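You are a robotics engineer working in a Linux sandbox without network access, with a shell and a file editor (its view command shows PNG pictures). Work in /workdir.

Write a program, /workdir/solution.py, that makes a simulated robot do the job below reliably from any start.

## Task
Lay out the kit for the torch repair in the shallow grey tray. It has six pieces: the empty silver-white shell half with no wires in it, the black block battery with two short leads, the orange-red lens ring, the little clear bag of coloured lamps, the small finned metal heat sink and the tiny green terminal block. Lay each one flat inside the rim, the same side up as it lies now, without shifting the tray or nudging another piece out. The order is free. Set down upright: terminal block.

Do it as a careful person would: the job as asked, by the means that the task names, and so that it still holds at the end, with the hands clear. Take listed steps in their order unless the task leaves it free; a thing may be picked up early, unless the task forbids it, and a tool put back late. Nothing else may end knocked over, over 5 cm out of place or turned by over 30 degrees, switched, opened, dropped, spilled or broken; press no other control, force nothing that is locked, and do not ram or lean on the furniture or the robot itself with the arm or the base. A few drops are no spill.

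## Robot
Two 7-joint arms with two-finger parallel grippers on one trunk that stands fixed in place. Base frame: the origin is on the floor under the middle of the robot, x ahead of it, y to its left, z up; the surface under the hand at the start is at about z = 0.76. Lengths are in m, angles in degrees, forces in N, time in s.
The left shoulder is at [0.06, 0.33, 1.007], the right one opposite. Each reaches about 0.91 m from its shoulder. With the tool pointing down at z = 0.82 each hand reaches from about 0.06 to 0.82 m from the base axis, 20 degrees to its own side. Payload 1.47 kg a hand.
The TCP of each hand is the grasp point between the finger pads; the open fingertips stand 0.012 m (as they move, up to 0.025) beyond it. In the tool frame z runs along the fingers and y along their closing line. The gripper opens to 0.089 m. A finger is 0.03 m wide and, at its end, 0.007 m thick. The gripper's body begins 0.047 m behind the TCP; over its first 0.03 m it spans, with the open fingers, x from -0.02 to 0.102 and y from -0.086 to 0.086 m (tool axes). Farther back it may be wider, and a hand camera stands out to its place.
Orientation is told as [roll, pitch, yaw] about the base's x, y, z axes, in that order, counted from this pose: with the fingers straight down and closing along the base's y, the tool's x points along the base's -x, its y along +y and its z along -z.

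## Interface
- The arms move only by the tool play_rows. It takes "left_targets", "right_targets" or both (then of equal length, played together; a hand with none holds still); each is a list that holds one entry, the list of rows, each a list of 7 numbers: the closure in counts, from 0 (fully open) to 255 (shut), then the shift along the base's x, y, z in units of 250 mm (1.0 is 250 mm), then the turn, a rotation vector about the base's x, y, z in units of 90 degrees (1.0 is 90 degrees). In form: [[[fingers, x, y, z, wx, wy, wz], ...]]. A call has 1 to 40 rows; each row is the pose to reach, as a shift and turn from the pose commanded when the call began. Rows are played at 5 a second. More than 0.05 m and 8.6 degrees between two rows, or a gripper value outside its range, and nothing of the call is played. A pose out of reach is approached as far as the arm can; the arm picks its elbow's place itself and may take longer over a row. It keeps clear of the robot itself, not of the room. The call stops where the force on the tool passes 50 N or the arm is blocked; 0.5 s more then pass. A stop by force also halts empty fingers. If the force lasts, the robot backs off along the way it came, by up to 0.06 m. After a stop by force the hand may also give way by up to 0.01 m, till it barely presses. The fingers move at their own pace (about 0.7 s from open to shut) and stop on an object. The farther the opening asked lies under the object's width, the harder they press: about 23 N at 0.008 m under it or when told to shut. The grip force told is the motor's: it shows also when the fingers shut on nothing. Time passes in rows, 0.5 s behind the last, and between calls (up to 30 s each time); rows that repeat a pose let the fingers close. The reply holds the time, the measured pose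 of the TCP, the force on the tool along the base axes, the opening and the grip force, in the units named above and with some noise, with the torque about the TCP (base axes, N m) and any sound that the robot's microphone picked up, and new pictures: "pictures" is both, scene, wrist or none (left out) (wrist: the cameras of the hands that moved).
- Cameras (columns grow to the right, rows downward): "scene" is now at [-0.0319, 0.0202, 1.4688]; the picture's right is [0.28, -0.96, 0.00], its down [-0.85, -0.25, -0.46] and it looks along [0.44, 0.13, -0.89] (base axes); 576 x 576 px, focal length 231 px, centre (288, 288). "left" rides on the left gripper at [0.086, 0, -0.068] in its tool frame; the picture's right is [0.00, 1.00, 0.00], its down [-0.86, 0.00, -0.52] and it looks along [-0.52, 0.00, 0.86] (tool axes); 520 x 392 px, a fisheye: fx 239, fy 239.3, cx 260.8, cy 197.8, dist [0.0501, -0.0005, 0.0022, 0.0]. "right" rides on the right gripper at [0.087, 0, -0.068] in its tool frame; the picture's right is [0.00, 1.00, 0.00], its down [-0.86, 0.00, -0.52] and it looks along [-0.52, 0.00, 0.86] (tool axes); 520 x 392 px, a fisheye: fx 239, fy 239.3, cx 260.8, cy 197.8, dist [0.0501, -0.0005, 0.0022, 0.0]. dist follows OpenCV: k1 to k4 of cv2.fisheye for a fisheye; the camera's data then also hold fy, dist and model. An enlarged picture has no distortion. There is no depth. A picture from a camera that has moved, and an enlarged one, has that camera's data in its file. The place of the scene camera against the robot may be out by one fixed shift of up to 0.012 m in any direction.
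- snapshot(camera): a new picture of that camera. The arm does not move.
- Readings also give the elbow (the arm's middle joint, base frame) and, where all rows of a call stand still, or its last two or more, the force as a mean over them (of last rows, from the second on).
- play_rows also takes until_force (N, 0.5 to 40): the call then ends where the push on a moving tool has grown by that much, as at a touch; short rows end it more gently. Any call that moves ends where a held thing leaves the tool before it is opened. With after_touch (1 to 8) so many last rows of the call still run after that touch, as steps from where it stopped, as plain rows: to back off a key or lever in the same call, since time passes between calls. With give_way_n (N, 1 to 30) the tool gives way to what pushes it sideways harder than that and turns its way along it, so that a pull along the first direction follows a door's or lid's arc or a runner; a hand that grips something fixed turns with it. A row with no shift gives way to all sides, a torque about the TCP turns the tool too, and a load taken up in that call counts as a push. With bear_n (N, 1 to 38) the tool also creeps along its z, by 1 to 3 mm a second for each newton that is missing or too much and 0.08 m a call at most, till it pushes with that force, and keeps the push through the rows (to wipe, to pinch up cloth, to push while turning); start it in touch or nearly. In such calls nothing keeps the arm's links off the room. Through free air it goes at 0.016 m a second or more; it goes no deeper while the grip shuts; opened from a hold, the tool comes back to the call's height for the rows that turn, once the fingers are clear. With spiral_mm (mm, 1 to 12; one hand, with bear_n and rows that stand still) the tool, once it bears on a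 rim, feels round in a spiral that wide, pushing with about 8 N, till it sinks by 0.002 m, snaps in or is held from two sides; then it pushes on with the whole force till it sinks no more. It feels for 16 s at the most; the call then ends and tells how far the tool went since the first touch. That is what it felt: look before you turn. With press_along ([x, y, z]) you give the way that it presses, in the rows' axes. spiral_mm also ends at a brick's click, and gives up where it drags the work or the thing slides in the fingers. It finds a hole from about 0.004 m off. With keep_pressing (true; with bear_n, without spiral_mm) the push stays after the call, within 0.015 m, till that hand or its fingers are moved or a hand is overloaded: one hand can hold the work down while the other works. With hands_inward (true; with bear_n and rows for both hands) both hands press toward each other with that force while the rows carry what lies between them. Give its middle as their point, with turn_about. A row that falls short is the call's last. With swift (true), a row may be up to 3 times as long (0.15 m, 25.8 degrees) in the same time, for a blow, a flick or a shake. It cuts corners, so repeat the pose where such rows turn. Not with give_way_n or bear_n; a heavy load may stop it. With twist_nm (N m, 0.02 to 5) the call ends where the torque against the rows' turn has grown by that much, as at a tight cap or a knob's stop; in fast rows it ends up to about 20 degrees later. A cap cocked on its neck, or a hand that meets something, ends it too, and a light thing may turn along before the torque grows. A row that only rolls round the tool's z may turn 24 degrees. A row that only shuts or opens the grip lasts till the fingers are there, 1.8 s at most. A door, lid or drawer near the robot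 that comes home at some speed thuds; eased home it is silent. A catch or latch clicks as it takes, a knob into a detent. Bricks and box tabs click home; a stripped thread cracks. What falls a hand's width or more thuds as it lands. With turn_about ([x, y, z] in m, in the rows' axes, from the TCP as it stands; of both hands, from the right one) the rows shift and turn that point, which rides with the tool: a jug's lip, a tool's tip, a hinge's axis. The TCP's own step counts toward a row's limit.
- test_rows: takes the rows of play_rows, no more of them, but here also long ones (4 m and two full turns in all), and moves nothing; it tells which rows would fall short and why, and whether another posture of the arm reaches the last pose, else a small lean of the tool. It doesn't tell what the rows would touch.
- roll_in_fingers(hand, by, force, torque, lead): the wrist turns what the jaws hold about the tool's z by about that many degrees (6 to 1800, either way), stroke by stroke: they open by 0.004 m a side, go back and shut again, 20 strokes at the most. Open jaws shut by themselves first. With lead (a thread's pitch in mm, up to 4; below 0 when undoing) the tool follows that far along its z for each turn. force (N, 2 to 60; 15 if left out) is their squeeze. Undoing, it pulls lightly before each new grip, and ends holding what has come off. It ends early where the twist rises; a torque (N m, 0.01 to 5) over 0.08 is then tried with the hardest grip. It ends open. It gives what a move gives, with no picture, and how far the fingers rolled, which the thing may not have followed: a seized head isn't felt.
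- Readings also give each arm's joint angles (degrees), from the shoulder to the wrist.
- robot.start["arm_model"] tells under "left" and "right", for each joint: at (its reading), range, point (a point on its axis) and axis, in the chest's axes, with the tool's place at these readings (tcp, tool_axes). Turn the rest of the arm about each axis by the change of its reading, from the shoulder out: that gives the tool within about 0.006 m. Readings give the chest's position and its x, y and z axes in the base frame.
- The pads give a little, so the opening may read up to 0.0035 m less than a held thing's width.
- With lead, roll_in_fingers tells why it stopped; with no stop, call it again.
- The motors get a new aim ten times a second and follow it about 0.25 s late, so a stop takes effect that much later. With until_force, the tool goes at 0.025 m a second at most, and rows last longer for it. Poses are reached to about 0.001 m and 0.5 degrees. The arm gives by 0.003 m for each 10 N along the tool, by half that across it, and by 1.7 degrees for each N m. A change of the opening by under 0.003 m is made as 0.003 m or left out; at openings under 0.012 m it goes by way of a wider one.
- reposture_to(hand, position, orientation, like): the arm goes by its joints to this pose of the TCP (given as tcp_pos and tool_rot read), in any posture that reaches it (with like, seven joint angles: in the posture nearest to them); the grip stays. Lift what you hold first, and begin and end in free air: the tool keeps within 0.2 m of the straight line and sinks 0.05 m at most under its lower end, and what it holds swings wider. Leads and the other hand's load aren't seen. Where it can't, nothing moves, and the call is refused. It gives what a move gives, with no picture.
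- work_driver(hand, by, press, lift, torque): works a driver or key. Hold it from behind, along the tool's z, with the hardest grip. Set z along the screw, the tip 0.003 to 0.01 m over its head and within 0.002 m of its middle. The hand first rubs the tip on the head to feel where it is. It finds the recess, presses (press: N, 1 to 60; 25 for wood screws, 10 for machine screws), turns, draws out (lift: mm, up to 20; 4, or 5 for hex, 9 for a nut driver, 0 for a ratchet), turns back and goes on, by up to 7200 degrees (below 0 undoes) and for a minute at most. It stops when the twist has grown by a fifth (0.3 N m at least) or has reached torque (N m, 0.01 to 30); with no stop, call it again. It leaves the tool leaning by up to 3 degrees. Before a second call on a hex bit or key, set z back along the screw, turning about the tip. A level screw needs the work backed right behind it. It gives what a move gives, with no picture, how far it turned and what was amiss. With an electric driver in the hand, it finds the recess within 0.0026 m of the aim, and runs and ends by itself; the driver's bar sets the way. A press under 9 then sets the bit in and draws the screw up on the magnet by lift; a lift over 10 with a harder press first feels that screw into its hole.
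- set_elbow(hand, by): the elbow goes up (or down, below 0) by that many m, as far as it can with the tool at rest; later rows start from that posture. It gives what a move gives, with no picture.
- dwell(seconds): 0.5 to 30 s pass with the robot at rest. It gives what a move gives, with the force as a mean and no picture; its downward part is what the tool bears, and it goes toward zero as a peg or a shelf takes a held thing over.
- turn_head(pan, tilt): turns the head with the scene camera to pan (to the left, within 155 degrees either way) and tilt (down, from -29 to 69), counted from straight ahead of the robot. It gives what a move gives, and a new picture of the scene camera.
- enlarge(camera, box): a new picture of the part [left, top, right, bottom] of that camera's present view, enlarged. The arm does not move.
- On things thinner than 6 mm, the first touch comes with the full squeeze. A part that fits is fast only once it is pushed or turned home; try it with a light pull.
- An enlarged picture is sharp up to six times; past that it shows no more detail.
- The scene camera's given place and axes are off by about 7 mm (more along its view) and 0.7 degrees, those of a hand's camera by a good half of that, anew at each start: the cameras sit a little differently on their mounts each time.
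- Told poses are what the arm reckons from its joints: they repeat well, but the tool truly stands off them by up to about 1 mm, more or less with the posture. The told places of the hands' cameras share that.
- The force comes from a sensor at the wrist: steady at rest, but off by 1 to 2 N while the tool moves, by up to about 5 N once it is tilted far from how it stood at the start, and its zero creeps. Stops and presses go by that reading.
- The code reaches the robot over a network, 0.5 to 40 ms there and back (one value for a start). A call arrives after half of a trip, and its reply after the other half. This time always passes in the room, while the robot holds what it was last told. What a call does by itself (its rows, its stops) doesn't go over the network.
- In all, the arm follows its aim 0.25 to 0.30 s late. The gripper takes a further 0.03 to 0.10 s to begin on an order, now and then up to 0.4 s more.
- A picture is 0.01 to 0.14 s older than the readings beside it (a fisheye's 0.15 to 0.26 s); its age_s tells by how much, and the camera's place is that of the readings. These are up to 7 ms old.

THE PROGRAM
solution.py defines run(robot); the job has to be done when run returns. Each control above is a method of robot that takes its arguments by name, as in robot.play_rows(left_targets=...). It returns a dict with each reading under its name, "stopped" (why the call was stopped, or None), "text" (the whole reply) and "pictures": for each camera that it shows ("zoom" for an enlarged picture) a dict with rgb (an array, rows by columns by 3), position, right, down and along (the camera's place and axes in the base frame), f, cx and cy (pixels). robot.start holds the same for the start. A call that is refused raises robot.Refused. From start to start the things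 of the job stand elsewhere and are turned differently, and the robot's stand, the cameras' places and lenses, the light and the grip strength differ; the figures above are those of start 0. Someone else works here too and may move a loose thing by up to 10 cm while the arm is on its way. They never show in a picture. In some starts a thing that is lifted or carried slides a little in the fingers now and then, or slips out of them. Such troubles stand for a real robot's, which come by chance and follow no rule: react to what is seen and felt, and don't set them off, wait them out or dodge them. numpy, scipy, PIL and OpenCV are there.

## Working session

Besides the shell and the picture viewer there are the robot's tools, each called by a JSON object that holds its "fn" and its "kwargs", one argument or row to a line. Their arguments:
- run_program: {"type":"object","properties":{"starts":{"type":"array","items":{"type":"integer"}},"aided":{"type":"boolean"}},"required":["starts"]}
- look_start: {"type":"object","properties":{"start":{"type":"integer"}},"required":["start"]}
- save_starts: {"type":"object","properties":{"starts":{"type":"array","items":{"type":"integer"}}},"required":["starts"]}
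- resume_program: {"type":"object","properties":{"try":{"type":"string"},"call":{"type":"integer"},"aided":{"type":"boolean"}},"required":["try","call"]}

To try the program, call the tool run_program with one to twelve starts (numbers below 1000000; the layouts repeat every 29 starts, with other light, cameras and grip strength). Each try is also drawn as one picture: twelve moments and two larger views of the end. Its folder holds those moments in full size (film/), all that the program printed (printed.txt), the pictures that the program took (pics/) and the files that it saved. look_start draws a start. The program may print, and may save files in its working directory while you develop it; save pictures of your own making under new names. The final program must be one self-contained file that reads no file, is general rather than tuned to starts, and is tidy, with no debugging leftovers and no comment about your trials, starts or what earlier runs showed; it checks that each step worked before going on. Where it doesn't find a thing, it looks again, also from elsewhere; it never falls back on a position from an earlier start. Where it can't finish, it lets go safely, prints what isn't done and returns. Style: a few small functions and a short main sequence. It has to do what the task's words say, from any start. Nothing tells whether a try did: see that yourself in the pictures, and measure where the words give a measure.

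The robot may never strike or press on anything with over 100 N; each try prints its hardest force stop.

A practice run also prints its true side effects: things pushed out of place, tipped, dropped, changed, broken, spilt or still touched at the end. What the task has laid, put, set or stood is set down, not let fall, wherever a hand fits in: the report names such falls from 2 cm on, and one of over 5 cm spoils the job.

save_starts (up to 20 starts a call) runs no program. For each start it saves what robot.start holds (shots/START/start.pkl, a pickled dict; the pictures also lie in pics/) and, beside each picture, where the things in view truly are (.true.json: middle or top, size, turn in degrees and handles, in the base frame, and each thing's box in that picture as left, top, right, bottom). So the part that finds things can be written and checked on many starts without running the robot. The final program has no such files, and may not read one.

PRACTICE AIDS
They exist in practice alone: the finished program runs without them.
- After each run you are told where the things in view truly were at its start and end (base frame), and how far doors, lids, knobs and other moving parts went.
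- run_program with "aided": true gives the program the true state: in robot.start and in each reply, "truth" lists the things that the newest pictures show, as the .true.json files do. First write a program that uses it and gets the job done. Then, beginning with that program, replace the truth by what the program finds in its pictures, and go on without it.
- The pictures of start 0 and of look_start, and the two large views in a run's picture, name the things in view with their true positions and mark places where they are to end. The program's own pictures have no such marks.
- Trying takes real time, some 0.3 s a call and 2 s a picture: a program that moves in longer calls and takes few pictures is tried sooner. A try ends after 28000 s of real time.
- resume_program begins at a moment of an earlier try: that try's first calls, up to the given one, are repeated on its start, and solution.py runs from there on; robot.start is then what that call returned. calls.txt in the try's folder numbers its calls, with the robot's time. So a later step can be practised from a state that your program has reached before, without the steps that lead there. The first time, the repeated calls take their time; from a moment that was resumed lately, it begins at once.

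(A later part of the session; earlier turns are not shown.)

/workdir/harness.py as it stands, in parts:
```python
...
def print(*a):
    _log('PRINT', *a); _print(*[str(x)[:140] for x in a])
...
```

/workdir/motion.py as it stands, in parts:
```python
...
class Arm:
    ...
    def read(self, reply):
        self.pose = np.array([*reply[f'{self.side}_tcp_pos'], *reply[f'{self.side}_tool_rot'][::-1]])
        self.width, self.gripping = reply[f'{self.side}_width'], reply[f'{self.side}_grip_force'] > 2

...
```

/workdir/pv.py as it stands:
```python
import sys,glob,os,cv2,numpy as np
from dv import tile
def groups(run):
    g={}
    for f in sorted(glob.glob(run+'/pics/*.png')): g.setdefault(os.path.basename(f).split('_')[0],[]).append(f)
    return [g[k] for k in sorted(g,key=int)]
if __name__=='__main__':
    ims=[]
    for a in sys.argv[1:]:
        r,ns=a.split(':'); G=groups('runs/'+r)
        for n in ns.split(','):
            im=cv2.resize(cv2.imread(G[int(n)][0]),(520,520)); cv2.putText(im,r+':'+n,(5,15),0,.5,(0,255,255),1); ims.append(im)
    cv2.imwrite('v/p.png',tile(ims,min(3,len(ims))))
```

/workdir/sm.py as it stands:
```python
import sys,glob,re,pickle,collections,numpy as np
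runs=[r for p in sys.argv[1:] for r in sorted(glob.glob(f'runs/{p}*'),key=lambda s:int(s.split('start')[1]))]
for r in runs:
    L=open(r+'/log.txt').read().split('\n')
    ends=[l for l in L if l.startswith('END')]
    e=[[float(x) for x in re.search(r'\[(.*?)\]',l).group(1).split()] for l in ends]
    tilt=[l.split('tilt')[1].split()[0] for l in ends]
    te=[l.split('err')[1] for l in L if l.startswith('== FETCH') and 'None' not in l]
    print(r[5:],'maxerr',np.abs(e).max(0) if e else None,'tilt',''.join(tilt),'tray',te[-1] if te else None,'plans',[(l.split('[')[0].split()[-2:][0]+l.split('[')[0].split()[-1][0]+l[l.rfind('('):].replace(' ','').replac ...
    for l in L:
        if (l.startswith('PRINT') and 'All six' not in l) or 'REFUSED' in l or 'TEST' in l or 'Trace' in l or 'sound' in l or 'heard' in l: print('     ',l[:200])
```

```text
truly, at the end (base frame, m): lens ring middle [0.317, -0.077, 0.769], turned -26.0 degrees; parts tray top [0.322, -0.042, 0.764], turned 1.0 degrees; upper torch shell middle [0.373, -0.057, 0.775], turned 85.0 degrees; torch battery middle [0.276, -0.029, 0.774], turned -88.0 degrees; small parts bag middle [0.318, -0.007, 0.77], turned 2.0 degrees; used heat sink middle [0.248, -0.059, 0.77], turned -88.0 degrees; terminal block middle [0.261, -0.093, 0.77], turned -89.0 degrees; torch tail cap middle [0.57, 0.47, 0.844], turned -90.0 degrees; pocket torch switch middle [0.555, 0.47, 0.802], slid to -0.0 (shut 0.0, open 0.006); sponge middle [0.37, 0.85, 0.776]; red probe lead middle [0.557, -0.548, 0.766]; cell tester sliding contact middle [0.59, 0.645, 0.79], slid to 0.0 (shut 0.0, open 0.012); pocket torch middle [0.57, 0.47, 0.798], turned -90.0 degrees; glass fuse middle [0.506, -0.41, 0.763], turned -75.0 degrees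; rechargeable cell middle [0.555, 0.742, 0.771], turned -91.0 degrees; cell tester middle [0.61, 0.605, 0.776], turned -90.0 degrees
truly, parts that move: red clip jaw turns from 0 (shut) to 14 (open) degrees: -0 at the start, -0 to -0 on the way, -0 at the end; volume knob turns from 0 (shut) to 270 (open) degrees: 70 at the start, 70 to 70 on the way, 70 at the end; bass knob turns from -135 (shut) to 135 (open) degrees: -0 at the start, -0 to -0 on the way, -0 at the end; pocket torch switch slides from 0 (shut) to 6 (open) mm: -0 at the start, -0 to -0 on the way, -0 at the end; cell tester sliding contact slides from 0 (shut) to 12 (open) mm: 0 at the start, 0 to 0 on the way, 0 at the end; torch slide switch slides from 0 (shut) to 4 (open) mm: 0 at the start, 0 to 0 on the way, 0 at the end; treble knob turns from -135 (shut) to 135 (open) degrees: 50 at the start, 50 to 50 on the way, 50 at the end
Setback with the bag of lamps: the bag of lamps is not in the fingers
Setback with the terminal block: stopped in row 3 (right hand): the held thing left the tool; the commanded pose is now the measured one
All six pieces lie in the tray.

start 6: the program ran to its end; ended at 361 s after 319 calls; force stops 0; side effects: none; picture: runs/012_start6/film.png
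truly, at the start (base frame, m): lens ring middle [0.73, 0.087, 0.765], turned -90.0 degrees; parts tray top [0.289, 0.09, 0.764], turned -176.0 degrees; upper torch shell middle [0.433, 0.548, 0.771], turned 107.0 degrees; torch battery middle [0.288, -0.193, 0.77], turned -114.0 degrees; small parts bag middle [0.393, -0.247, 0.766], turned 35.0 degrees; used heat sink middle [0.251, -0.065, 0.766], turned 14.0 degrees; terminal block middle [0.251, -0.14, 0.766], turned 4.0 degrees; volume knob middle [0.558, 0.364, 0.771], turned to 70.0 degrees (shut 0.0, open 270.0); bass knob middle [0.554, 0.383, 0.771], turned to -0.0 degrees (shut -135.0, open 135.0); treble knob middle [0.549, 0.402, 0.771], turned to 50.0 degrees (shut -135.0, open 135.0); phone middle [0.601, 0.286, 0.764], turned -78.0 degrees; amplifier middle [0.607, 0.395, 0.77], turned 102.0 degrees; block battery middle [0.505, -0.229, 0.768], turned 82.0 degrees; stylus middle [0.52, -0.051, 0.764], turned 75.0 degrees; torch tail cap middle [0.57, 0.57, 0.844], turned -90.0 degrees; circuit board middle [0.605, -0.145, 0.767], turned -84.0 degrees
truly, at the end (base frame, m): lens ring middle [0.286, 0.055, 0.769], turned -135.0 degrees; parts tray top [0.291, 0.087, 0.764], turned -176.0 degrees; upper torch shell middle [0.342, 0.095, 0.775], turned 94.0 degrees; torch battery middle [0.241, 0.103, 0.774], turned -85.0 degrees; small parts bag middle [0.283, 0.127, 0.77], turned -176.0 degrees; used heat sink middle [0.218, 0.068, 0.77], turned 95.0 degrees; terminal block middle [0.23, 0.04, 0.77], turned 94.0 degrees; torch tail cap middle [0.57, 0.57, 0.844], turned -90.0 degrees; pocket torch switch middle [0.555, 0.57, 0.802], slid to -0.0 (shut 0.0, open 0.006); pocket torch middle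 [0.57, 0.57, 0.798], turned -90.0 degrees; screw jar lid middle [0.66, -0.77, 0.979], turned -90.0 degrees; red probe lead middle [0.557, -0.448, 0.766]; screw jar middle [0.66, -0.77, 0.939], turned -90.0 degrees; cell tester sliding contact middle [0.59, 0.745, 0.79], slid to 0.0 (shut 0.0, open 0.012); treble knob middle [0.549, 0.402, 0.771], turned to 50.0 degrees (shut -135.0, open 135.0); cell tester middle [0.61, 0.705, 0.776], turned -90.0 degrees
truly, parts that move: volume knob turns from 0 (shut) to 270 (open) degrees: 70 at the start, 70 to 70 on the way, 70 at the end; bass knob turns from -135 (shut) to 135 (open) degrees: -0 at the start, -0 to -0 on the way, -0 at the end; treble knob turns from -135 (shut) to 135 (open) degrees: 50 at the start, 50 to 50 on the way, 50 at the end; pocket torch switch slides from 0 (shut) to 6 (open) mm: -0 at the start, -0 to -0 on the way, -0 at the end; cell tester sliding contact slides from 0 (shut) to 12 (open) mm: 0 at the start, 0 to 0 on the way, 0 at the end; red clip jaw turns from 0 (shut) to 14 (open) degrees: -0 at the start, -0 to -0 on the way, -0 at the end; torch slide switch slides from 0 (shut) to 4 (open) mm: 0 at the start, 0 to 0 on the way, 0 at the end
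The battery is not at its place in the tray.
The battery is not at its place in the tray.
The battery is not at its place in the tray.
The battery is not at its place in the tray.
The battery is not at its place in the tray.
Not laid in the tray: battery.

start 7: the program ran to its end; ended at 250 s after 206 calls; force stops 0; side effects: none; picture: runs/012_start7/film.png
truly, at the start (base frame, m): lens ring middle [0.73, 0.037, 0.765], turned -90.0 degrees; parts tray top [0.313, 0.076, 0.764], turned 147.0 degrees; upper torch shell middle [0.31, 0.253, 0.771], turned 168.0 degrees; torch battery middle [0.292, -0.217, 0.77], turned -88.0 degrees; small parts bag middle [0.413, -0.105, 0.766], turned 35.0 degrees; used heat sink middle [0.353, -0.218, 0.766], turned 131.0 degrees; terminal block middle [0.324, -0.287, 0.766], turned 170.0 degrees; block battery middle [0.505, -0.279, 0.768], turned 82.0 degrees; red probe middle [0.562, -0.316, 0.765], turned 90.0 degrees; glass fuse middle [0.506, -0.36, 0.763], turned -75.0 degrees; black probe middle [0.612, -0.316, 0.766], turned 90.0 degrees; circuit board middle [0.605, -0.195, 0.767], turned -84.0 degrees; parts tray middle [0.313, 0.076, 0.772], turned 147.0 degrees; black probe lead middle [0.643, -0.416, 0.766]; stylus middle [0.52, -0.101, 0.764], turned 75.0 degrees; phone middle [0.601, 0.236, 0.764], turned -78.0 degrees
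truly, at the end (base frame, m): lens ring middle [0.334, 0.098, 0.769], turned -173.0 degrees; parts tray top [0.313, 0.075, 0.764], turned 147.0 degrees; upper torch shell middle [0.262, 0.103, 0.775], turned 56.0 degrees; torch battery middle [0.351, 0.015, 0.774], turned -124.0 degrees; small parts bag middle [0.297, 0.044, 0.77], turned 147.0 degrees; used heat sink middle [0.382, 0.05, 0.77], turned -123.0 degrees; terminal block middle [0.392, 0.084, 0.77], turned -123.0 degrees; torch tail cap middle [0.57, 0.52, 0.844], turned -90.0 degrees; pocket torch switch middle [0.555, 0.52, 0.802], slid to -0.0 (shut 0.0, open 0.006); pocket torch middle [0.57, 0.52, 0.798], turned -90.0 degrees; red probe lead middle [0.557, -0.498, 0.766]; cell tester sliding contact middle [0.59, 0.695, 0.79], slid to 0.0 (shut 0.0, open 0.012); sponge middle [0.37, 0.9, 0.776]; cell tester middle [0.61, 0.655, 0.776], turned -90.0 degrees; rechargeable cell middle [0.555, 0.792, 0.771], turned -91.0 degrees; glass fuse middle [0.506, -0.36, 0.763], turned -75.0 degrees
truly, parts that move: pocket torch switch slides from 0 (shut) to 6 (open) mm: -0 at the start, -0 to -0 on the way, -0 at the end; cell tester sliding contact slides from 0 (shut) to 12 (open) mm: 0 at the start, 0 to 0 on the way, 0 at the end; red clip jaw turns from 0 (shut) to 14 (open) degrees: -0 at the start, -0 to -0 on the way, -0 at the end; volume knob turns from 0 (shut) to 270 (open) degrees: 70 at the start, 70 to 70 on the way, 70 at the end; bass knob turns from -135 (shut) to 135 (open) degrees: -0 at the start, -0 to -0 on the way, -0 at the end; torch slide switch slides from 0 (shut) to 4 (open) mm: 0 at the start, 0 to 0 on the way, 0 at the end; treble knob turns from -135 (shut) to 135 (open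) degrees: 50 at the start, 50 to 50 on the way, 50 at the end; phone volume down button slides from 0 (shut) to 0 (open) mm: -0 at the start, -0 to -0 on the way, -0 at the end
All six pieces lie in the tray.

start 8: the program ran to its end; ended at 244 s after 203 calls; force stops 0; side effects: none; picture: runs/012_start8/film.png
truly, at the start (base frame, m): lens ring middle [0.73, 0.037, 0.765], turned -90.0 degrees; parts tray top [0.386, 0.035, 0.764], turned -84.0 degrees; upper torch shell middle [0.333, 0.417, 0.771], turned 67.0 degrees; torch battery middle [0.36, -0.246, 0.77], turned 147.0 degrees; small parts bag middle [0.348, -0.133, 0.766], turned -73.0 degrees; used heat sink middle [0.23, -0.108, 0.766], turned 21.0 degrees; terminal block middle [0.358, -0.32, 0.766], turned -102.0 degrees; block battery middle [0.505, -0.279, 0.768], turned 82.0 degrees; red probe middle [0.562, -0.316, 0.765], turned 90.0 degrees; glass fuse middle [0.506, -0.36, 0.763], turned -75.0 degrees; black probe middle [0.612, -0.316, 0.766], turned 90.0 degrees; circuit board middle [0.605, -0.195, 0.767], turned -84.0 degrees; black probe lead middle [0.644, -0.416, 0.766]; black probe plug middle [0.661, -0.475, 0.797], turned -90.0 degrees; red probe lead middle [0.558, -0.498, 0.766]; red probe plug middle [0.661, -0.505, 0.797], turned -90.0 degrees
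truly, at the end (base frame, m): lens ring middle [0.419, 0.032, 0.769], turned -81.0 degrees; parts tray top [0.386, 0.035, 0.764], turned -84.0 degrees; upper torch shell middle [0.371, 0.092, 0.775], turned 4.0 degrees; torch battery middle [0.356, -0.032, 0.774], turned -174.0 degrees; small parts bag middle [0.348, 0.029, 0.77], turned -85.0 degrees; used heat sink middle [0.408, -0.036, 0.77], turned 6.0 degrees; terminal block middle [0.437, -0.02, 0.77], turned 6.0 degrees; torch tail cap middle [0.57, 0.52, 0.844], turned -90.0 degrees; pocket torch switch middle [0.555, 0.52, 0.802], slid to -0.0 (shut 0.0, open 0.006); pocket torch middle [0.57, 0.52, 0.798], turned -90.0 degrees; red probe lead middle [0.558, -0.498, 0.766]; cell tester sliding contact middle [0.59, 0.695, 0.79], slid to 0.0 (shut 0.0, open 0.012); sponge middle [0.37, 0.9, 0.776]; cell tester middle [0.61, 0.655, 0.776], turned -90.0 degrees; rechargeable cell middle [0.555, 0.792, 0.771], turned -91.0 degrees; glass fuse middle [0.506, -0.36, 0.763], turned -75.0 degrees
truly, parts that move: cell tester sliding contact slides from 0 (shut) to 12 (open) mm: 0 at the start, 0 to 0 on the way, 0 at the end; pocket torch switch slides from 0 (shut) to 6 (open) mm: -0 at the start, -0 to -0 on the way, -0 at the end; red clip jaw turns from 0 (shut) to 14 (open) degrees: -0 at the start, -0 to -0 on the way, -0 at the end; torch slide switch slides from 0 (shut) to 4 (open) mm: 0 at the start, 0 to 0 on the way, 0 at the end; treble knob turns from -135 (shut) to 135 (open) degrees: 50 at the start, 50 to 50 on the way, 50 at the end; bass knob turns from -135 (shut) to 135 (open) degrees: -0 at the start, -0 to -0 on the way, -0 at the end; volume knob turns from 0 (shut) to 270 (open) degrees: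 70 at the start, 70 to 70 on the way, 70 at the end
All six pieces lie in the tray.

start 9: the program ran to its end; ended at 561 s after 518 calls; force stops 0; side effects: led bag tipped; led bag was dropped, not set down; picture: runs/012_start9/film.png
truly, at the start (base frame, m): lens ring middle [0.73, 0.037, 0.765], turned -90.0 degrees; parts tray top [0.339, 0.061, 0.764], turned 121.0 degrees; upper torch shell middle [0.302, 0.466, 0.771], turned -98.0 degrees; torch battery middle [0.391, -0.221, 0.77], turned 91.0 degrees; small parts bag middle [0.279, -0.287, 0.766], turned 81.0 degrees; used heat sink middle [0.47, -0.122, 0.766], turned -15.0 degrees; terminal block middle [0.263, -0.146, 0.766], turned 81.0 degrees; block battery middle [0.505, -0.279, 0.768], turned 82.0 degrees; stylus middle [0.52, -0.101, 0.764], turned 75.0 degrees; circuit board middle [0.605, -0.195, 0.767], turned -84.0 degrees; parts tray middle [0.339, 0.061, 0.772], turned 121.0 degrees; glass fuse middle [0.506, -0.36, 0.763], turned -75.0 degrees; red probe middle [0.562, -0.316, 0.765], turned 90.0 degrees; volume knob middle [0.558, 0.314, 0.771], turned to 70.0 degrees (shut 0.0, open 270.0); phone middle [0.601, 0.236, 0.764], turned -78.0 degrees; bass knob middle [0.554, 0.333, 0.771], turned to -0.0 degrees (shut -135.0, open 135.0)
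truly, at the end (base frame, m): lens ring middle [0.369, 0.072, 0.769], turned -55.0 degrees; parts tray top [0.339, 0.061, 0.764], turned 121.0 degrees; upper torch shell middle [0.307, 0.104, 0.775], turned -150.0 degrees; torch battery middle [0.346, -0.008, 0.774], turned -148.0 degrees; small parts bag middle [0.269, -0.361, 0.766], turned -80.0 degrees; used heat sink middle [0.389, 0.009, 0.77], turned 32.0 degrees; terminal block middle [0.411, 0.035, 0.77], turned 31.0 degrees; torch tail cap middle [0.57, 0.52, 0.844], turned -90.0 degrees; pocket torch switch middle [0.555, 0.52, 0.802], slid to -0.0 (shut 0.0, open 0.006); pocket torch middle [0.57, 0.52, 0.798], turned -90.0 degrees; red probe lead middle [0.557, -0.498, 0.766]; cell tester sliding contact middle [0.59, 0.695, 0.79], slid to 0.0 (shut 0.0, open 0.012); sponge middle [0.37, 0.9, 0.776]; cell tester middle [0.61, 0.655, 0.776], turned -90.0 degrees; rechargeable cell middle [0.555, 0.792, 0.771], turned -91.0 degrees; glass fuse middle [0.506, -0.36, 0.763], turned -75.0 degrees
truly, parts that move: volume knob turns from 0 (shut) to 270 (open) degrees: 70 at the start, 70 to 70 on the way, 70 at the end; bass knob turns from -135 (shut) to 135 (open) degrees: -0 at the start, -0 to -0 on the way, -0 at the end; pocket torch switch slides from 0 (shut) to 6 (open) mm: -0 at the start, -0 to -0 on the way, -0 at the end; cell tester sliding contact slides from 0 (shut) to 12 (open) mm: 0 at the start, 0 to 0 on the way, 0 at the end; red clip jaw turns from 0 (shut) to 14 (open) degrees: -0 at the start, -0 to -0 on the way, -0 at the end; torch slide switch slides from 0 (shut) to 4 (open) mm: 0 at the start, 0 to 0 on the way, 0 at the end; treble knob turns from -135 (shut) to 135 (open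) degrees: 50 at the start, 50 to 50 on the way, 50 at the end; small black clip jaw turns from 0 (shut) to 14 (open) degrees: -0 at the start, -0 to -0 on the way, -0 at the end
Setback with the lens ring: it found no way there; nothing moved
Setback with the bag of lamps: the bag of lamps is not in the fingers
Setback with the bag of lamps: the bag of lamps is nowhere to be seen
Setback with the bag of lamps: the bag of lamps is nowhere to be seen
Setback with the bag of lamps: the bag of lamps is nowhere to be seen
Setback with the bag of lamps: the bag of lamps is nowhere to be seen
Not laid in the tray: bag of lamps.

start 10: the program ran to its end; ended at 255 s after 206 calls; force stops 0; side effects: none; picture: runs/012_start10/film.png
truly, at the start (base frame, m): lens ring middle [0.78, 0.037, 0.765], turned -90.0 degrees; parts tray top [0.339, 0.033, 0.764], turned 76.0 degrees; upper torch shell middle [0.459, 0.406, 0.771], turned -18.0 degrees; torch battery middle [0.412, -0.152, 0.77], turned -94.0 degrees; small parts bag middle [0.478, -0.303, 0.766], turned -139.0 degrees; used heat sink middle [0.38, -0.259, 0.766], turned 175.0 degrees; terminal block middle [0.374, -0.299, 0.766], turned 115.0 degrees; parts tray middle [0.339, 0.033, 0.772], turned 76.0 degrees; block battery middle [0.555, -0.279, 0.768], turned 82.0 degrees; volume knob middle [0.608, 0.314, 0.771], turned to 70.0 degrees (shut 0.0, open 270.0); stylus middle [0.57, -0.101, 0.764], turned 75.0 degrees; phone middle [0.651, 0.236, 0.764], turned -78.0 degrees; bass knob middle [0.604, 0.333, 0.771], turned to -0.0 degrees (shut -135.0, open 135.0); treble knob middle [0.599, 0.352, 0.771], turned to 50.0 degrees (shut -135.0, open 135.0); torch reflector middle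 [0.661, 0.043, 0.777], turned -58.0 degrees; red clip jaw middle [0.68, 0.121, 0.767], turned to -0.0 degrees (shut 0.0, open 14.0)
truly, at the end (base frame, m): lens ring middle [0.368, 0.02, 0.769], turned -92.0 degrees; parts tray top [0.339, 0.033, 0.764], turned 76.0 degrees; upper torch shell middle [0.344, 0.091, 0.775], turned -15.0 degrees; torch battery middle [0.313, -0.005, 0.774], turned -14.0 degrees; small parts bag middle [0.302, 0.041, 0.77], turned -104.0 degrees; used heat sink middle [0.336, -0.041, 0.77], turned 166.0 degrees; terminal block middle [0.37, -0.036, 0.77], turned 166.0 degrees; torch tail cap middle [0.62, 0.52, 0.844], turned -90.0 degrees; pocket torch switch middle [0.605, 0.52, 0.802], slid to -0.0 (shut 0.0, open 0.006); pocket torch middle [0.62, 0.52, 0.798], turned -90.0 degrees; sponge middle [0.42, 0.9, 0.776]; red probe lead middle [0.607, -0.498, 0.766]; cell tester sliding contact middle [0.64, 0.695, 0.79], slid to 0.0 (shut 0.0, open 0.012)
truly, parts that move: volume knob turns from 0 (shut) to 270 (open) degrees: 70 at the start, 70 to 70 on the way, 70 at the end; bass knob turns from -135 (shut) to 135 (open) degrees: -0 at the start, -0 to -0 on the way, -0 at the end; treble knob turns from -135 (shut) to 135 (open) degrees: 50 at the start, 50 to 50 on the way, 50 at the end; red clip jaw turns from 0 (shut) to 14 (open) degrees: -0 at the start, -0 to -0 on the way, -0 at the end; pocket torch switch slides from 0 (shut) to 6 (open) mm: -0 at the start, -0 to -0 on the way, -0 at the end; cell tester sliding contact slides from 0 (shut) to 12 (open) mm: 0 at the start, 0 to 0 on the way, 0 at the end; torch slide switch slides from 0 (shut) to 4 (open) mm: 0 at the start, 0 to 0 on the way, 0 at the end;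 multimeter dial turns from -60 (shut) to 60 (open) degrees: -60 at the start, -60 to -60 on the way, -60 at the end
All six pieces lie in the tray.

start 11: the program ran to its end; ended at 241 s after 203 calls; force stops 0; side effects: none; picture: runs/012_start11/film.png
truly, at the start (base frame, m): lens ring middle [0.73, -0.013, 0.765], turned -90.0 degrees; parts tray top [0.44, 0.01, 0.764], turned -90.0 degrees; upper torch shell middle [0.281, 0.14, 0.771], turned 72.0 degrees; torch battery middle [0.443, -0.234, 0.77], turned 95.0 degrees; small parts bag middle [0.39, -0.141, 0.766], turned -125.0 degrees; used heat sink middle [0.269, -0.293, 0.766], turned 56.0 degrees; terminal block middle [0.38, -0.407, 0.766], turned 60.0 degrees; block battery middle [0.505, -0.329, 0.768], turned 82.0 degrees; glass fuse middle [0.506, -0.41, 0.763], turned -75.0 degrees; red probe middle [0.562, -0.366, 0.765], turned 90.0 degrees; parts tray middle [0.44, 0.01, 0.772], turned -90.0 degrees; torch reflector middle [0.611, -0.007, 0.777], turned -58.0 degrees; red clip jaw middle [0.63, 0.071, 0.767], turned to -0.0 degrees (shut 0.0, open 14.0); circuit board middle [0.605, -0.245, 0.767], turned -84.0 degrees; stylus middle [0.52, -0.151, 0.764], turned 75.0 degrees; black probe middle [0.612, -0.366, 0.766], turned 90.0 degrees
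truly, at the end (base frame, m): lens ring middle [0.47, 0.005, 0.769], turned -107.0 degrees; parts tray top [0.44, 0.01, 0.764], turned -90.0 degrees; upper torch shell middle [0.427, 0.063, 0.775], turned -179.0 degrees; torch battery middle [0.406, -0.054, 0.774], turned -180.0 degrees; small parts bag middle [0.402, 0.007, 0.77], turned -90.0 degrees; used heat sink middle [0.455, -0.064, 0.77], turned -180.0 degrees; terminal block middle [0.487, -0.05, 0.77], turned -180.0 degrees; torch tail cap middle [0.57, 0.47, 0.844], turned -90.0 degrees; pocket torch switch middle [0.555, 0.47, 0.802], slid to -0.0 (shut 0.0, open 0.006); sponge middle [0.37, 0.85, 0.776]; red probe lead middle [0.557, -0.548, 0.766]; cell tester sliding contact middle [0.59, 0.645, 0.79], slid to 0.0 (shut 0.0, open 0.012); pocket torch middle [0.57, 0.47, 0.798], turned -90.0 degrees; glass fuse middle [0.506, -0.41, 0.763], turned -75.0 degrees; rechargeable cell middle [0.555, 0.742, 0.771], turned -91.0 degrees; cell tester middle [0.61, 0.605, 0.776], turned -90.0 degrees
truly, parts that move: red clip jaw turns from 0 (shut) to 14 (open) degrees: -0 at the start, -0 to -0 on the way, -0 at the end; pocket torch switch slides from 0 (shut) to 6 (open) mm: -0 at the start, -0 to -0 on the way, -0 at the end; cell tester sliding contact slides from 0 (shut) to 12 (open) mm: 0 at the start, 0 to 0 on the way, 0 at the end; small black clip jaw turns from 0 (shut) to 14 (open) degrees: -0 at the start, -0 to -0 on the way, -0 at the end; volume knob turns from 0 (shut) to 270 (open) degrees: 70 at the start, 70 to 70 on the way, 70 at the end; torch slide switch slides from 0 (shut) to 4 (open) mm: 0 at the start, 0 to 0 on the way, 0 at the end; bass knob turns from -135 (shut) to 135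 (open) degrees: -0 at the start, -0 to -0 on the way, -0 at the end; treble knob turns from -135 (shut) to 135 (open) degrees: 50 at the start, 50 to 50 on the way, 50 at the end
All six pieces lie in the tray.

start 13: the program ran to its end; ended at 348 s after 305 calls; force stops 0; side effects: none; picture: runs/012_start13/film.png
truly, at the start (base frame, m): lens ring middle [0.73, 0.037, 0.765], turned -90.0 degrees; parts tray top [0.403, 0.084, 0.764], turned -6.0 degrees; upper torch shell middle [0.287, 0.442, 0.771], turned 11.0 degrees; torch battery middle [0.368, -0.162, 0.77], turned -63.0 degrees; small parts bag middle [0.4, -0.321, 0.766], turned -76.0 degrees; used heat sink middle [0.346, -0.051, 0.766], turned 167.0 degrees; terminal block middle [0.228, -0.224, 0.766], turned 117.0 degrees; phone middle [0.601, 0.236, 0.764], turned -78.0 degrees; black test lead middle [0.7, 0.254, 0.765]; small black clip jaw middle [0.685, 0.143, 0.767], turned to -0.0 degrees (shut 0.0, open 14.0); red clip jaw middle [0.63, 0.121, 0.767], turned to -0.0 degrees (shut 0.0, open 14.0); red torch lead middle [0.65, 0.094, 0.775]; volume knob middle [0.558, 0.314, 0.771], turned to 70.0 degrees (shut 0.0, open 270.0); amplifier middle [0.607, 0.345, 0.77], turned 102.0 degrees; bass knob middle [0.554, 0.333, 0.771], turned to -0.0 degrees (shut -135.0, open 135.0); black lamp wire middle [0.639, 0.063, 0.782]
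truly, at the end (base frame, m): lens ring middle [0.395, 0.053, 0.769], turned -145.0 degrees; parts tray top [0.403, 0.084, 0.764], turned -6.0 degrees; upper torch shell middle [0.461, 0.082, 0.775], turned -96.0 degrees; torch battery middle [0.36, 0.107, 0.774], turned -96.0 degrees; small parts bag middle [0.405, 0.124, 0.77], turned -7.0 degrees; used heat sink middle [0.328, 0.08, 0.77], turned -96.0 degrees; terminal block middle [0.336, 0.044, 0.77], turned 83.0 degrees; torch tail cap middle [0.57, 0.52, 0.844], turned -90.0 degrees; pocket torch switch middle [0.555, 0.52, 0.802], slid to -0.0 (shut 0.0, open 0.006); pocket torch middle [0.57, 0.52, 0.798], turned -90.0 degrees; red probe lead middle [0.557, -0.498, 0.766]; cell tester sliding contact middle [0.59, 0.695, 0.79], slid to 0.0 (shut 0.0, open 0.012); sponge middle [0.37, 0.9, 0.776]; cell tester middle [0.61, 0.655, 0.776], turned -90.0 degrees; rechargeable cell middle [0.555, 0.792, 0.771], turned -91.0 degrees; glass fuse middle [0.506, -0.36, 0.763], turned -75.0 degrees
truly, parts that move: small black clip jaw turns from 0 (shut) to 14 (open) degrees: -0 at the start, -0 to -0 on the way, -0 at the end; red clip jaw turns from 0 (shut) to 14 (open) degrees: -0 at the start, -0 to -0 on the way, -0 at the end; volume knob turns from 0 (shut) to 270 (open) degrees: 70 at the start, 70 to 70 on the way, 70 at the end; bass knob turns from -135 (shut) to 135 (open) degrees: -0 at the start, -0 to -0 on the way, -0 at the end; pocket torch switch slides from 0 (shut) to 6 (open) mm: -0 at the start, -0 to -0 on the way, -0 at the end; cell tester sliding contact slides from 0 (shut) to 12 (open) mm: 0 at the start, 0 to 0 on the way, 0 at the end; torch slide switch slides from 0 (shut) to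 4 (open) mm: 0 at the start, 0 to 0 on the way, 0 at the end; treble knob turns from -135 (shut) to 135 (open) degrees: 50 at the start, 50 to 50 on the way, 50 at the end
Setback with the bag of lamps: stopped in row 11 (right hand): the held thing left the tool; the commanded pose is now the measured one
Setback with the shell half: the shell half is not where it was expected
Setback with the shell half: the shell half is not where it was expected
Something is in the way of the shell half in the tray; putting it back.
All six pieces lie in the tray.

start 24: the program ran to its end; ended at 253 s after 215 calls; force stops 0; side effects: none; picture: runs/012_start24/film.png
truly, at the start (base frame, m): lens ring middle [0.73, 0.087, 0.765], turned -90.0 degrees; parts tray top [0.44, 0.11, 0.764], turned -90.0 degrees; upper torch shell middle [0.299, 0.454, 0.771], turned -139.0 degrees; torch battery middle [0.307, 0.07, 0.77], turned 57.0 degrees; small parts bag middle [0.448, -0.074, 0.766], turned -131.0 degrees; used heat sink middle [0.346, -0.22, 0.766], turned -128.0 degrees; terminal block middle [0.382, -0.102, 0.766], turned -92.0 degrees; phone middle [0.601, 0.286, 0.764], turned -78.0 degrees; parts tray middle [0.44, 0.11, 0.772], turned -90.0 degrees; volume knob middle [0.558, 0.364, 0.771], turned to 70.0 degrees (shut 0.0, open 270.0); bass knob middle [0.554, 0.383, 0.771], turned to -0.0 degrees (shut -135.0, open 135.0); red clip jaw middle [0.63, 0.171, 0.767], turned to -0.0 degrees (shut 0.0, open 14.0); treble knob middle [0.549, 0.402, 0.771], turned to 50.0 degrees (shut -135.0, open 135.0); torch reflector middle [0.611, 0.093, 0.777], turned -58.0 degrees; amplifier middle [0.607, 0.395, 0.77], turned 102.0 degrees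; small black clip jaw middle [0.685, 0.193, 0.767], turned to -0.0 degrees (shut 0.0, open 14.0)
truly, at the end (base frame, m): lens ring middle [0.475, 0.104, 0.769], turned -86.0 degrees; parts tray top [0.441, 0.11, 0.764], turned -90.0 degrees; upper torch shell middle [0.435, 0.163, 0.775], turned 180.0 degrees; torch battery middle [0.425, 0.063, 0.774], turned 0.0 degrees; small parts bag middle [0.406, 0.107, 0.77], turned -90.0 degrees; used heat sink middle [0.456, 0.037, 0.77], turned -1.0 degrees; terminal block middle [0.489, 0.048, 0.77], turned 180.0 degrees; torch tail cap middle [0.57, 0.57, 0.844], turned -90.0 degrees; pocket torch middle [0.57, 0.57, 0.798], turned -90.0 degrees; screw jar lid middle [0.66, -0.77, 0.979], turned -90.0 degrees; red probe lead middle [0.557, -0.448, 0.766]; screw jar middle [0.66, -0.77, 0.939], turned -90.0 degrees; cell tester sliding contact middle [0.59, 0.745, 0.79], slid to 0.0 (shut 0.0, open 0.012); treble knob middle [0.549, 0.402, 0.771], turned to 50.0 degrees (shut -135.0, open 135.0); cell tester middle [0.61, 0.705, 0.776], turned -90.0 degrees; bass knob middle [0.554, 0.383, 0.771], turned to -0.0 degrees (shut -135.0, open 135.0)
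truly, parts that move: volume knob turns from 0 (shut) to 270 (open) degrees: 70 at the start, 70 to 70 on the way, 70 at the end; bass knob turns from -135 (shut) to 135 (open) degrees: -0 at the start, -0 to -0 on the way, -0 at the end; red clip jaw turns from 0 (shut) to 14 (open) degrees: -0 at the start, -0 to -0 on the way, -0 at the end; treble knob turns from -135 (shut) to 135 (open) degrees: 50 at the start, 50 to 50 on the way, 50 at the end; small black clip jaw turns from 0 (shut) to 14 (open) degrees: -0 at the start, -0 to -0 on the way, -0 at the end; pocket torch switch slides from 0 (shut) to 6 (open) mm: -0 at the start, -0 to -0 on the way, -0 at the end; cell tester sliding contact slides from 0 (shut) to 12 (open) mm: 0 at the start, 0 to 0 on the way, 0 at the end; torch slide switch slides from 0 (shut) to 4 (open) mm: 0 at the start, 0 to 0 on the way, 0 at the end
Setback with the heat sink: the heat sink is not where it was expected
All six pieces lie in the tray.
```

```bash
cd /workdir; python3 sm.py 012 | grep -v PRINT | cut -c1-230; grep -n -A22 'FETCH bag' runs/012_start9/log.txt | head -34 | cut -c1-240
```

```text
012_start1 maxerr [1.5 2.1 0. ] tilt 000000 tray  [ 2.2 -0.4 -0.1] plans ['26r', '35l(15,0)', '25r', '27l', '20l', '27r']
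012_start3 maxerr [1.9 4.8 1. ] tilt 000000 tray  [-1.6 -0.2  0.9] plans ['27r', '37l(15,0)', '27r', '27l', '20l', '20l', '20l', '28r', '27l', '24r']
012_start4 maxerr [2.2 2.9 1. ] tilt 000000 tray  [-1.7  1.6 -0.7] plans ['23r', '39l(20,0)', '26r', '25r', '25r', '29l', '25l', '24r']
012_start5 maxerr [ 2.3 20.1  6. ] tilt 000000 tray  [-0.8 -1.2 -0.4] plans ['22r', '41r(20,0)', '26r', '24r(-5,0)', '22r', '24l', '28r', '26r']
      133 play r 1  [0.2418, -0.1994, 0.9404] [0.1, -5.2, -125.8] 0.0885 0.1 [0.4, -0.4, 0.0] [46, -47, -8, 158, -7, 74, -10] 155.3  heard: thud
012_start6 maxerr [3.4 5.4 1. ] tilt 000000 tray  [-3.4  5.3  0.4] plans ['26l', '36l(15,0)', '22r', '30r', '27l', '17l', '17l', '17l', '17l', '24r']
012_start7 maxerr [1.5 2.6 1. ] tilt 000000 tray  [-0.9 -0.6 -0.2] plans ['28r', '43l(20,0)', '24r', '30r', '21l', '25r']
012_start8 maxerr [1.3 5.  2. ] tilt 000000 tray  [-0.8  0.2 -0.5] plans ['22r', '43l(20,0)', '23r', '26r', '21l', '27r']
012_start9 maxerr [322.7 241.3  21. ] tilt 00018000 tray  [-1.   1.2  0.4] plans ['29r', '43l(20,0)', '28r', '24r(-5,0)', '19l', '26r']
      60 reposture_to REFUSED it found no way there; nothing moved {'hand': 'right', 'position': [0.30088701828918896, -0.5975321371718619, 1.05], 'orientation': [0.0, 0.0, -150.0], 'like': [-48.0, -18, 0, 
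      141 play r 1  [0.278, -0.2855, 0.9401] [0.2, -4.9, 171.5] 0.0888 0.0 [0.0, 0.1, -0.2] [-13, -50, 20, 158, 16, 76, 3] 169.3  heard: thud
012_start10 maxerr [2.3 5.2 1. ] tilt 000000 tray  [-0.5  1.3 -0. ] plans ['24r', '45l(30,0)', '29r(-5,0)', '27r', '26l', '22r']
012_start11 maxerr [1. 9. 1.] tilt 000000 tray  [-0.3  0.3  0.3] plans ['33r(-10,0)', '45r(20,0)', '29r', '27r', '28l', '30r']
012_start13 maxerr [1.5 4.  1. ] tilt 000000 tray  [ 0.7  1.8 -0.5] plans ['30l', '43l(20,0)', '29r', '28r', '32r', '42l(5,0)', '41l(5,0)', '24l', '24l', '39r(15,-6)']
      274 reposture_to REFUSED it found no way there; nothing moved {'hand': 'left', 'position': [0.22500000000000003, -0.22580000000000003, 0.9521676133225795], 'orientation': [0.0, 0.0, 125.0], 'like': [7
      275 reposture_to REFUSED it found no way there; nothing moved {'hand': 'left', 'position': [0.21710763012013973, -0.21452852768760602, 0.9527436936781133], 'orientation': [0.0, 5.0, 125.0], 'like': [7
      276 reposture_to REFUSED it found no way there; nothing moved {'hand': 'left', 'position': [0.2092491841959461, -0.2033055038048782, 0.9518528781429323], 'orientation': [0.0, 10.0, 125.0], 'like': [74
      277 reposture_to REFUSED it found no way there; nothing moved {'hand': 'left', 'position': [0.23289236987986037, -0.23707147231239406, 0.9527436936781133], 'orientation': [0.0, -5.0, 125.0], 'like': [
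      278 reposture_to REFUSED it found no way there; nothing moved {'hand': 'left', 'position': [0.20145852695576108, -0.19217929219609697, 0.9495019463611485], 'orientation': [0.0, 15.0, 125.0], 'like': [
      279 reposture_to REFUSED it found no way there; nothing moved {'hand': 'left', 'position': [0.19215244697578196, -0.17888883262210706, 0.9457087903431528], 'orientation': [0.0, 20.0, 125.0], 'like': [
012_start24 maxerr [1.5 2.  1. ] tilt 000000 tray  [-0.8 -0.5 -0.1] plans ['31r', '36r(-10,0)', '40l(15,0)', '28l', '30l', '21l', '34r']
96:== FETCH bag of lamps tray [  0.338    0.0622 301.3556] err [-1.   1.2  0.4]
97-121 repo r 0  [0.2718, -0.2893, 0.9523] [0.0, 0.1, -169.0] 0.0888 0.1 [0.7, 0.6, 0.6] [11, -55, 0, 161, 0, 74, 0] 151.1 
98-   LOC pic45 bag of lamps 0.115 need 0.30 [('0.69', [1.1, -0.8, 0.5]), ('0.05', [94.7, 13.0, 43.0]), ('0.03', [60.3, 51.3, -63.3])] 0.5s
99-125 repo r 0  [0.2919, -0.2884, 0.9531] [0.1, -5.2, 171.4] 0.0888 0.2 [0.1, 0.1, 0.1] [-15, -47, 20, 154, 16, 77, 2] 154.1 
100-   PLAN bag of lamps 24 right [  0.278  -0.286 171.531] [  0.309   0.041 571.356] (-5, 0)
101-127 play r 5  [0.275, -0.2855, 0.8213] [0.1, -5.0, 171.5] 0.0888 0.0 [0.3, 0.1, -0.1] [-11, -37, 27, 172, 23, 49, 2] 155.7 
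102-   LOC pic47 bag of lamps 0.02 need 0.27 [('0.59', [0.4, -1.0, 0.5])] 0.3s
103-131 play r 1  [0.2754, -0.2853, 0.8213] [0.1, -4.9, 171.5] 0.0488 0.1 [0.3, 0.0, -0.2] [-11, -37, 27, 172, 23, 49, 2] 158.2 
104-132 play r 5 F [0.2778, -0.2857, 0.8044] [0.1, -5.0, 171.5] 0.0488 0.2 [-0.1, 0.2, 0.2] [-12, -32, 28, 172, 23, 43, 2] 159.8 
105-   LOC pic49 bag of lamps 0.008 need 0.21 [('0.41', [0.4, -1.0, 0.5])] 0.3s
106-136 play r 6 F [0.2777, -0.2862, 0.7844] [-0.3, -5.0, 171.5] 0.0488 0.2 [-0.5, 0.0, 1.8] [-12, -26, 29, 173, 24, 37, 2] 163.2 stopped in row 6 (right hand): the force on the tool changed by as much as was asked; the 
107-137 play r 1  [0.2792, -0.2862, 0.7864] [0.2, -4.9, 171.5] 0.0488 0.1 [0.1, 0.1, 0.0] [-12, -26, 29, 173, 24, 37, 3] 163.9 
108-138 play r 1  [0.2787, -0.2859, 0.7869] [0.2, -4.9, 171.5] 0.0256 0.0 [0.1, 0.1, -0.2] [-12, -26, 29, 173, 24, 38, 3] 165.1 
109-PRINT Setback with the bag of lamps: the bag of lamps is not in the fingers
110-139 play r 4  [0.2785, -0.2859, 0.8268] [0.2, -4.8, 171.5] 0.026 1.2 [0.0, 0.2, -0.4] [-11, -37, 26, 171, 22, 50, 3] 166.5 
111:== FETCH bag of lamps tray [  0.338    0.0622 301.3556] err [-1.   1.2  0.4]
112-140 play r 4  [0.278, -0.2856, 0.9403] [0.1, -4.8, 171.5] 0.026 0.7 [0.1, -0.1, 0.1] [-13, -50, 20, 158, 16, 76, 3] 167.9 
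113-141 play r 1  [0.278, -0.2855, 0.9401] [0.2, -4.9, 171.5] 0.0888 0.0 [0.0, 0.1, -0.2] [-13, -50, 20, 158, 16, 76, 3] 169.3  heard: thud
114-142 repo r 0  [0.278, -0.2863, 0.9519] [-0.2, 0.1, -168.6] 0.0888 0.0 [0.0, 0.3, 0.0] [22, -54, -9, 160, -7, 74, 7] 170.7 
115-   LOC pic51 bag of lamps 0.115 need 0.30 [('0.22', [-0.5, 0.7, 13.1]), ('0.06', [-46.7, 98.2, 67.5]), ('0.03', [-36.7, 136.0, -58.3])] 0.6s
116-146 repo r 0  [0.3009, -0.5983, 1.0497] [-0.2, 0.3, -150.1] 0.0888 0.0 [-0.1, 0.0, -0.1] [-45, -23, -3, 126, -1, 77, -77] 174.9 
117-   LOC pic62 bag of lamps [0.32 0.55] need 0.27 [('0.22', [-6.2, -1.6, 6.6]), ('0.17', [359.8, 539.7, 5.5]), ('0.16', [450.7, 503.6, -68.3])] 3.9s
118-158 repo l 0  [0.3102, 0.4397, 0.9525] [0.0, -0.1, -156.3] 0.0883 0.1 [0.0, 0.2, -0.2] [4, -44, -24, 153, -18, 69, 17] 182.9 
119-   LOC pic64 bag of lamps 0.115 need 0.30 [('0.05', [166.5, 827.7, -25.8]), ('0.03', [153.9, 799.0, -58.1]), ('0.03', [193.1, 827.8, -50.7])] 0.5s
120-162 repo l 0  [0.3099, 0.2197, 0.9521] [-0.2, 0.0, 156.3] 0.0883 0.1 [-0.5, 0.3, -0.3] [-4, -44, 24, 153, 17, 69, -16] 186.3 
121-   LOC pic66 bag of lamps 0.115 need 0.30 [('0.06', [180.0, 440.6, -9.2]), ('0.03', [43.0, 670.9, 16.6]), ('0.03', [31.0, 547.9, 71.9])] 0.5s
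122-166 repo l 0  [0.3099, -0.0004, 0.952] [-0.1, 0.1, 127.2] 0.0883 0.1 [-0.1, 0.2, -0.2] [51, -10, 2, 130, 0, 60, 0] 189.9 
123-   LOC pic68 bag of lamps 0.115 need 0.30 [('0.08', [163.0, 390.0, 40.7]), ('0.08', [198.5, 424.2, 3.7]), ('0.07', [153.6, 426.8, -54.6])] 0.5s
124-170 repo l 0  [0.3005, 0.5979, 1.0497] [0.0, -0.1, 149.9] 0.0883 0.0 [0.0, 0.4, -0.2] [-45, -23, -2, 126, -1, 77, -77] 194.4 
125-171 repo r 0  [0.3097, -0.2198, 0.9526] [0.1, 0.1, -156.3] 0.0888 0.0 [0.3, 0.2, 0.4] [-4, -44, 24, 153, 18, 69, -16] 196.4 
126-   LOC pic70 bag of lamps 0.115 need 0.30 [('0.06', [-35.9, 193.6, 9.2]), ('0.05', [-51.1, 144.3, -7.2]), ('0.05', [28.3, 219.2, -18.5])] 0.6s
127-175 repo r 0  [0.3096, -0.4402, 0.9524] [-0.1, 0.2, 156.1] 0.0888 0.0 [0.1, -0.1, 0.4] [4, -44, -24, 153, -18, 69, 17] 199.8 
128-   LOC pic72 bag of lamps 0.115 need 0.30 [('0.20', [-0.9, 2.0, 13.1]), ('0.03', [-66.7, -19.1, 38.0]), ('0.03', [-72.0, -62.7, -30.5])] 0.5s
129-179 repo r 0  [0.3012, -0.597, 1.0501] [0.0, 0.0, -150.1] 0.0888 0.1 [0.2, 0.3, -0.1] [-45, -23, -2, 126, -1, 77, -77] 204.0 
```

```bash
cd /workdir && python3 - <<'EOF'
import glob,re
for r in sorted(glob.glob('runs/01[12]_*')):
    L=open(r+'/log.txt').read().split('\n'); cur=None; out=[]
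    for l in L:
        if l.startswith('== FETCH'): 
            if out: print(r[5:],' '.join(out))
            out=[]; cur='bag' in l
        m=re.match(r'\d+ play \w \d+ F? ?\[.*?, .*?, (.*?)\] \[.*?\] (\S+) (\S+)',l)
        if cur and m and float(m.group(2))<.037: out.append('z%.3f w%s %sN;'%(float(m.group(1)),m.group(2),m.group(3)))
EOF
grep -h -A3 'shut:small' runs/00[789]*/printed.txt | grep -E 'shut|lift' | sed 's/.*\] w /w /' | cut -c1-16 | tr '\n' ';'
python3 pv.py 012_start9:47,49,51 012_start5:47,49,51; grep 'LOC.*bag' runs/012_start5/log.txt | cut -c1-110
```

```text
011_start0 z0.786 w0.0304 8.3N; z0.825 w0.0304 8.7N; z0.825 w0.0304 8.3N; z0.789 w0.0304 8.6N;
011_start2 z0.786 w0.0299 12.5N; z0.825 w0.0299 12.0N; z0.824 w0.0299 12.4N; z0.790 w0.0299 13.2N; z0.790 w0.0367 0.1N; z0.830 w0.0367 0.0N; z0.939 w0.0367 0.0N;
012_start1 z0.786 w0.0296 10.3N; z0.825 w0.0296 10.3N; z0.825 w0.0296 10.0N; z0.789 w0.0296 10.7N; z0.789 w0.0369 0.1N; z0.830 w0.0369 0.1N; z0.940 w0.0369 0.0N;
012_start10 z0.786 w0.0296 11.7N; z0.825 w0.0296 12.9N; z0.825 w0.0296 12.4N; z0.790 w0.0296 12.1N; z0.789 w0.0365 0.0N; z0.830 w0.0365 0.1N; z0.939 w0.0365 0.1N;
012_start11 z0.786 w0.03 10.1N; z0.825 w0.03 10.7N; z0.825 w0.03 9.6N; z0.790 w0.03 10.4N; z0.789 w0.0368 0.2N; z0.830 w0.0368 0.1N; z0.940 w0.0368 0.1N;
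012_start13 z0.785 w0.03 12.6N; z0.825 w0.03 12.8N; z0.824 w0.026 0.0N; z0.864 w0.026 0.1N;
012_start13 z0.940 w0.026 0.0N; z0.786 w0.03 12.8N; z0.825 w0.03 12.1N; z0.825 w0.03 12.7N; z0.789 w0.03 13.0N; z0.789 w0.0367 0.1N; z0.829 w0.0367 0.0N; z0.940 w0.0367 0.1N;
012_start24 z0.786 w0.0301 9.8N; z0.824 w0.0301 9.4N; z0.825 w0.0301 9.2N; z0.790 w0.0301 9.5N;
012_start3 z0.785 w0.0301 10.0N; z0.825 w0.0301 9.4N; z0.824 w0.0301 9.9N; z0.824 w0.0301 9.7N; z0.789 w0.0301 9.6N;
012_start4 z0.786 w0.0299 10.1N; z0.825 w0.0299 11.0N; z0.825 w0.0299 9.4N; z0.789 w0.0299 10.4N; z0.789 w0.0367 0.1N; z0.830 w0.0367 0.0N; z0.940 w0.0367 0.0N;
012_start5 z0.787 w0.0257 0.2N; z0.827 w0.0261 1.1N;
012_start5 z0.940 w0.0261 0.7N; z0.786 w0.0304 11.7N; z0.825 w0.0304 11.5N; z0.824 w0.03 12.1N; z0.789 w0.03 12.3N;
012_start6 z0.786 w0.0299 14.8N; z0.825 w0.0299 14.4N; z0.824 w0.0299 15.1N; z0.790 w0.0299 15.5N; z0.790 w0.0367 0.1N; z0.831 w0.0367 0.0N; z0.939 w0.0367 0.1N;
012_start7 z0.784 w0.0295 12.9N; z0.826 w0.0295 12.6N; z0.825 w0.03 12.2N; z0.788 w0.03 12.2N; z0.788 w0.0368 0.0N; z0.829 w0.0368 0.0N; z0.940 w0.0368 0.0N;
012_start8 z0.786 w0.0304 9.0N; z0.825 w0.0304 8.6N; z0.825 w0.0304 9.3N; z0.789 w0.03 8.7N;
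012_start9 z0.787 w0.0256 0.0N; z0.827 w0.026 1.2N;
012_start9 z0.940 w0.026 0.7N;
w 0.0304 8.5 [-0;w 0.0304 8.5 [-0;w 0.0296 11.2 [0;w 0.0296 11.6 [-;w 0.0301 9.9 [0.;w 0.0301 9.6 [0.;w 0.0263 0.0 [0.;w 0.0263 0.0 [0.;w 0.0257 0.1 [0.;w 0.0257 0.1 [0.;w 0.0299 14.9 [0;w 0.0299 14.6 [0;w 0.0295 14.2 [-;w 0.03 12.7 [-0.;w 0.03 9.8 [0.3,;w 0.03 9.9 [-0.2;w 0.0296 10.6 [0;w 0.0296 10.1 [-;w 0.03 9.4 [1.0,;w 0.03 9.7 [0.2,;w 0.03 16.0 [0.1;w 0.0304 12.5 [-;w 0.0304 12.0 [0;w 0.03 11.9 [0.1;w 0.0308 9.7 [0.;w 0.0304 10.9 [-;w 0.0299 9.8 [0.;w 0.0299 10.6 [-;w 0.0304 10.6 [0;w 0.03 12.9 [0.1;w 0.03 8.9 [0.0,;w 0.03 9.2 [0.1,;   LOC pic11 bag of lamps [0.32 0.55] need 0.27 [('0.67', [-7.6, 2.1, -3.2]), ('0.16', [481.0, -2.6, -37.5]), 
   LOC pic43 bag of lamps 0.115 need 0.30 [('0.73', [1.1, -1.4, 1.4]), ('0.08', [122.0, 22.6, -41.9]), ('0.08'
   LOC pic45 bag of lamps 0.02 need 0.27 [('0.44', [0.1, -0.2, 1.4])] 0.3s
   LOC pic47 bag of lamps 0.008 need 0.21 [('0.33', [0.1, -0.2, 0.5])] 0.2s
   LOC pic49 bag of lamps 0.115 need 0.30 [('0.76', [2.3, -2.1, 0.1]), ('0.08', [138.7, 153.9, -59.3]), ('0.08
   LOC pic51 bag of lamps 0.02 need 0.27 [('0.43', [0.4, -0.7, 0.1])] 0.3s
   LOC pic53 bag of lamps 0.008 need 0.21 [('0.31', [0.6, -0.6, 0.1])] 0.3s
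   LOC pic55 bag of lamps 0.01 need 0.17 [('0.64', [0.5, -1.6, -0.6])] 0.3s
   LOC pic63 bag of lamps 0.01 need 0.17 [('0.69', [1.4, 1.0, -1.6])] 0.3s
   LOC pic77 bag of lamps 0.01 need 0.17 [('0.65', [1.1, -1.6, -1.6])] 0.2s
```

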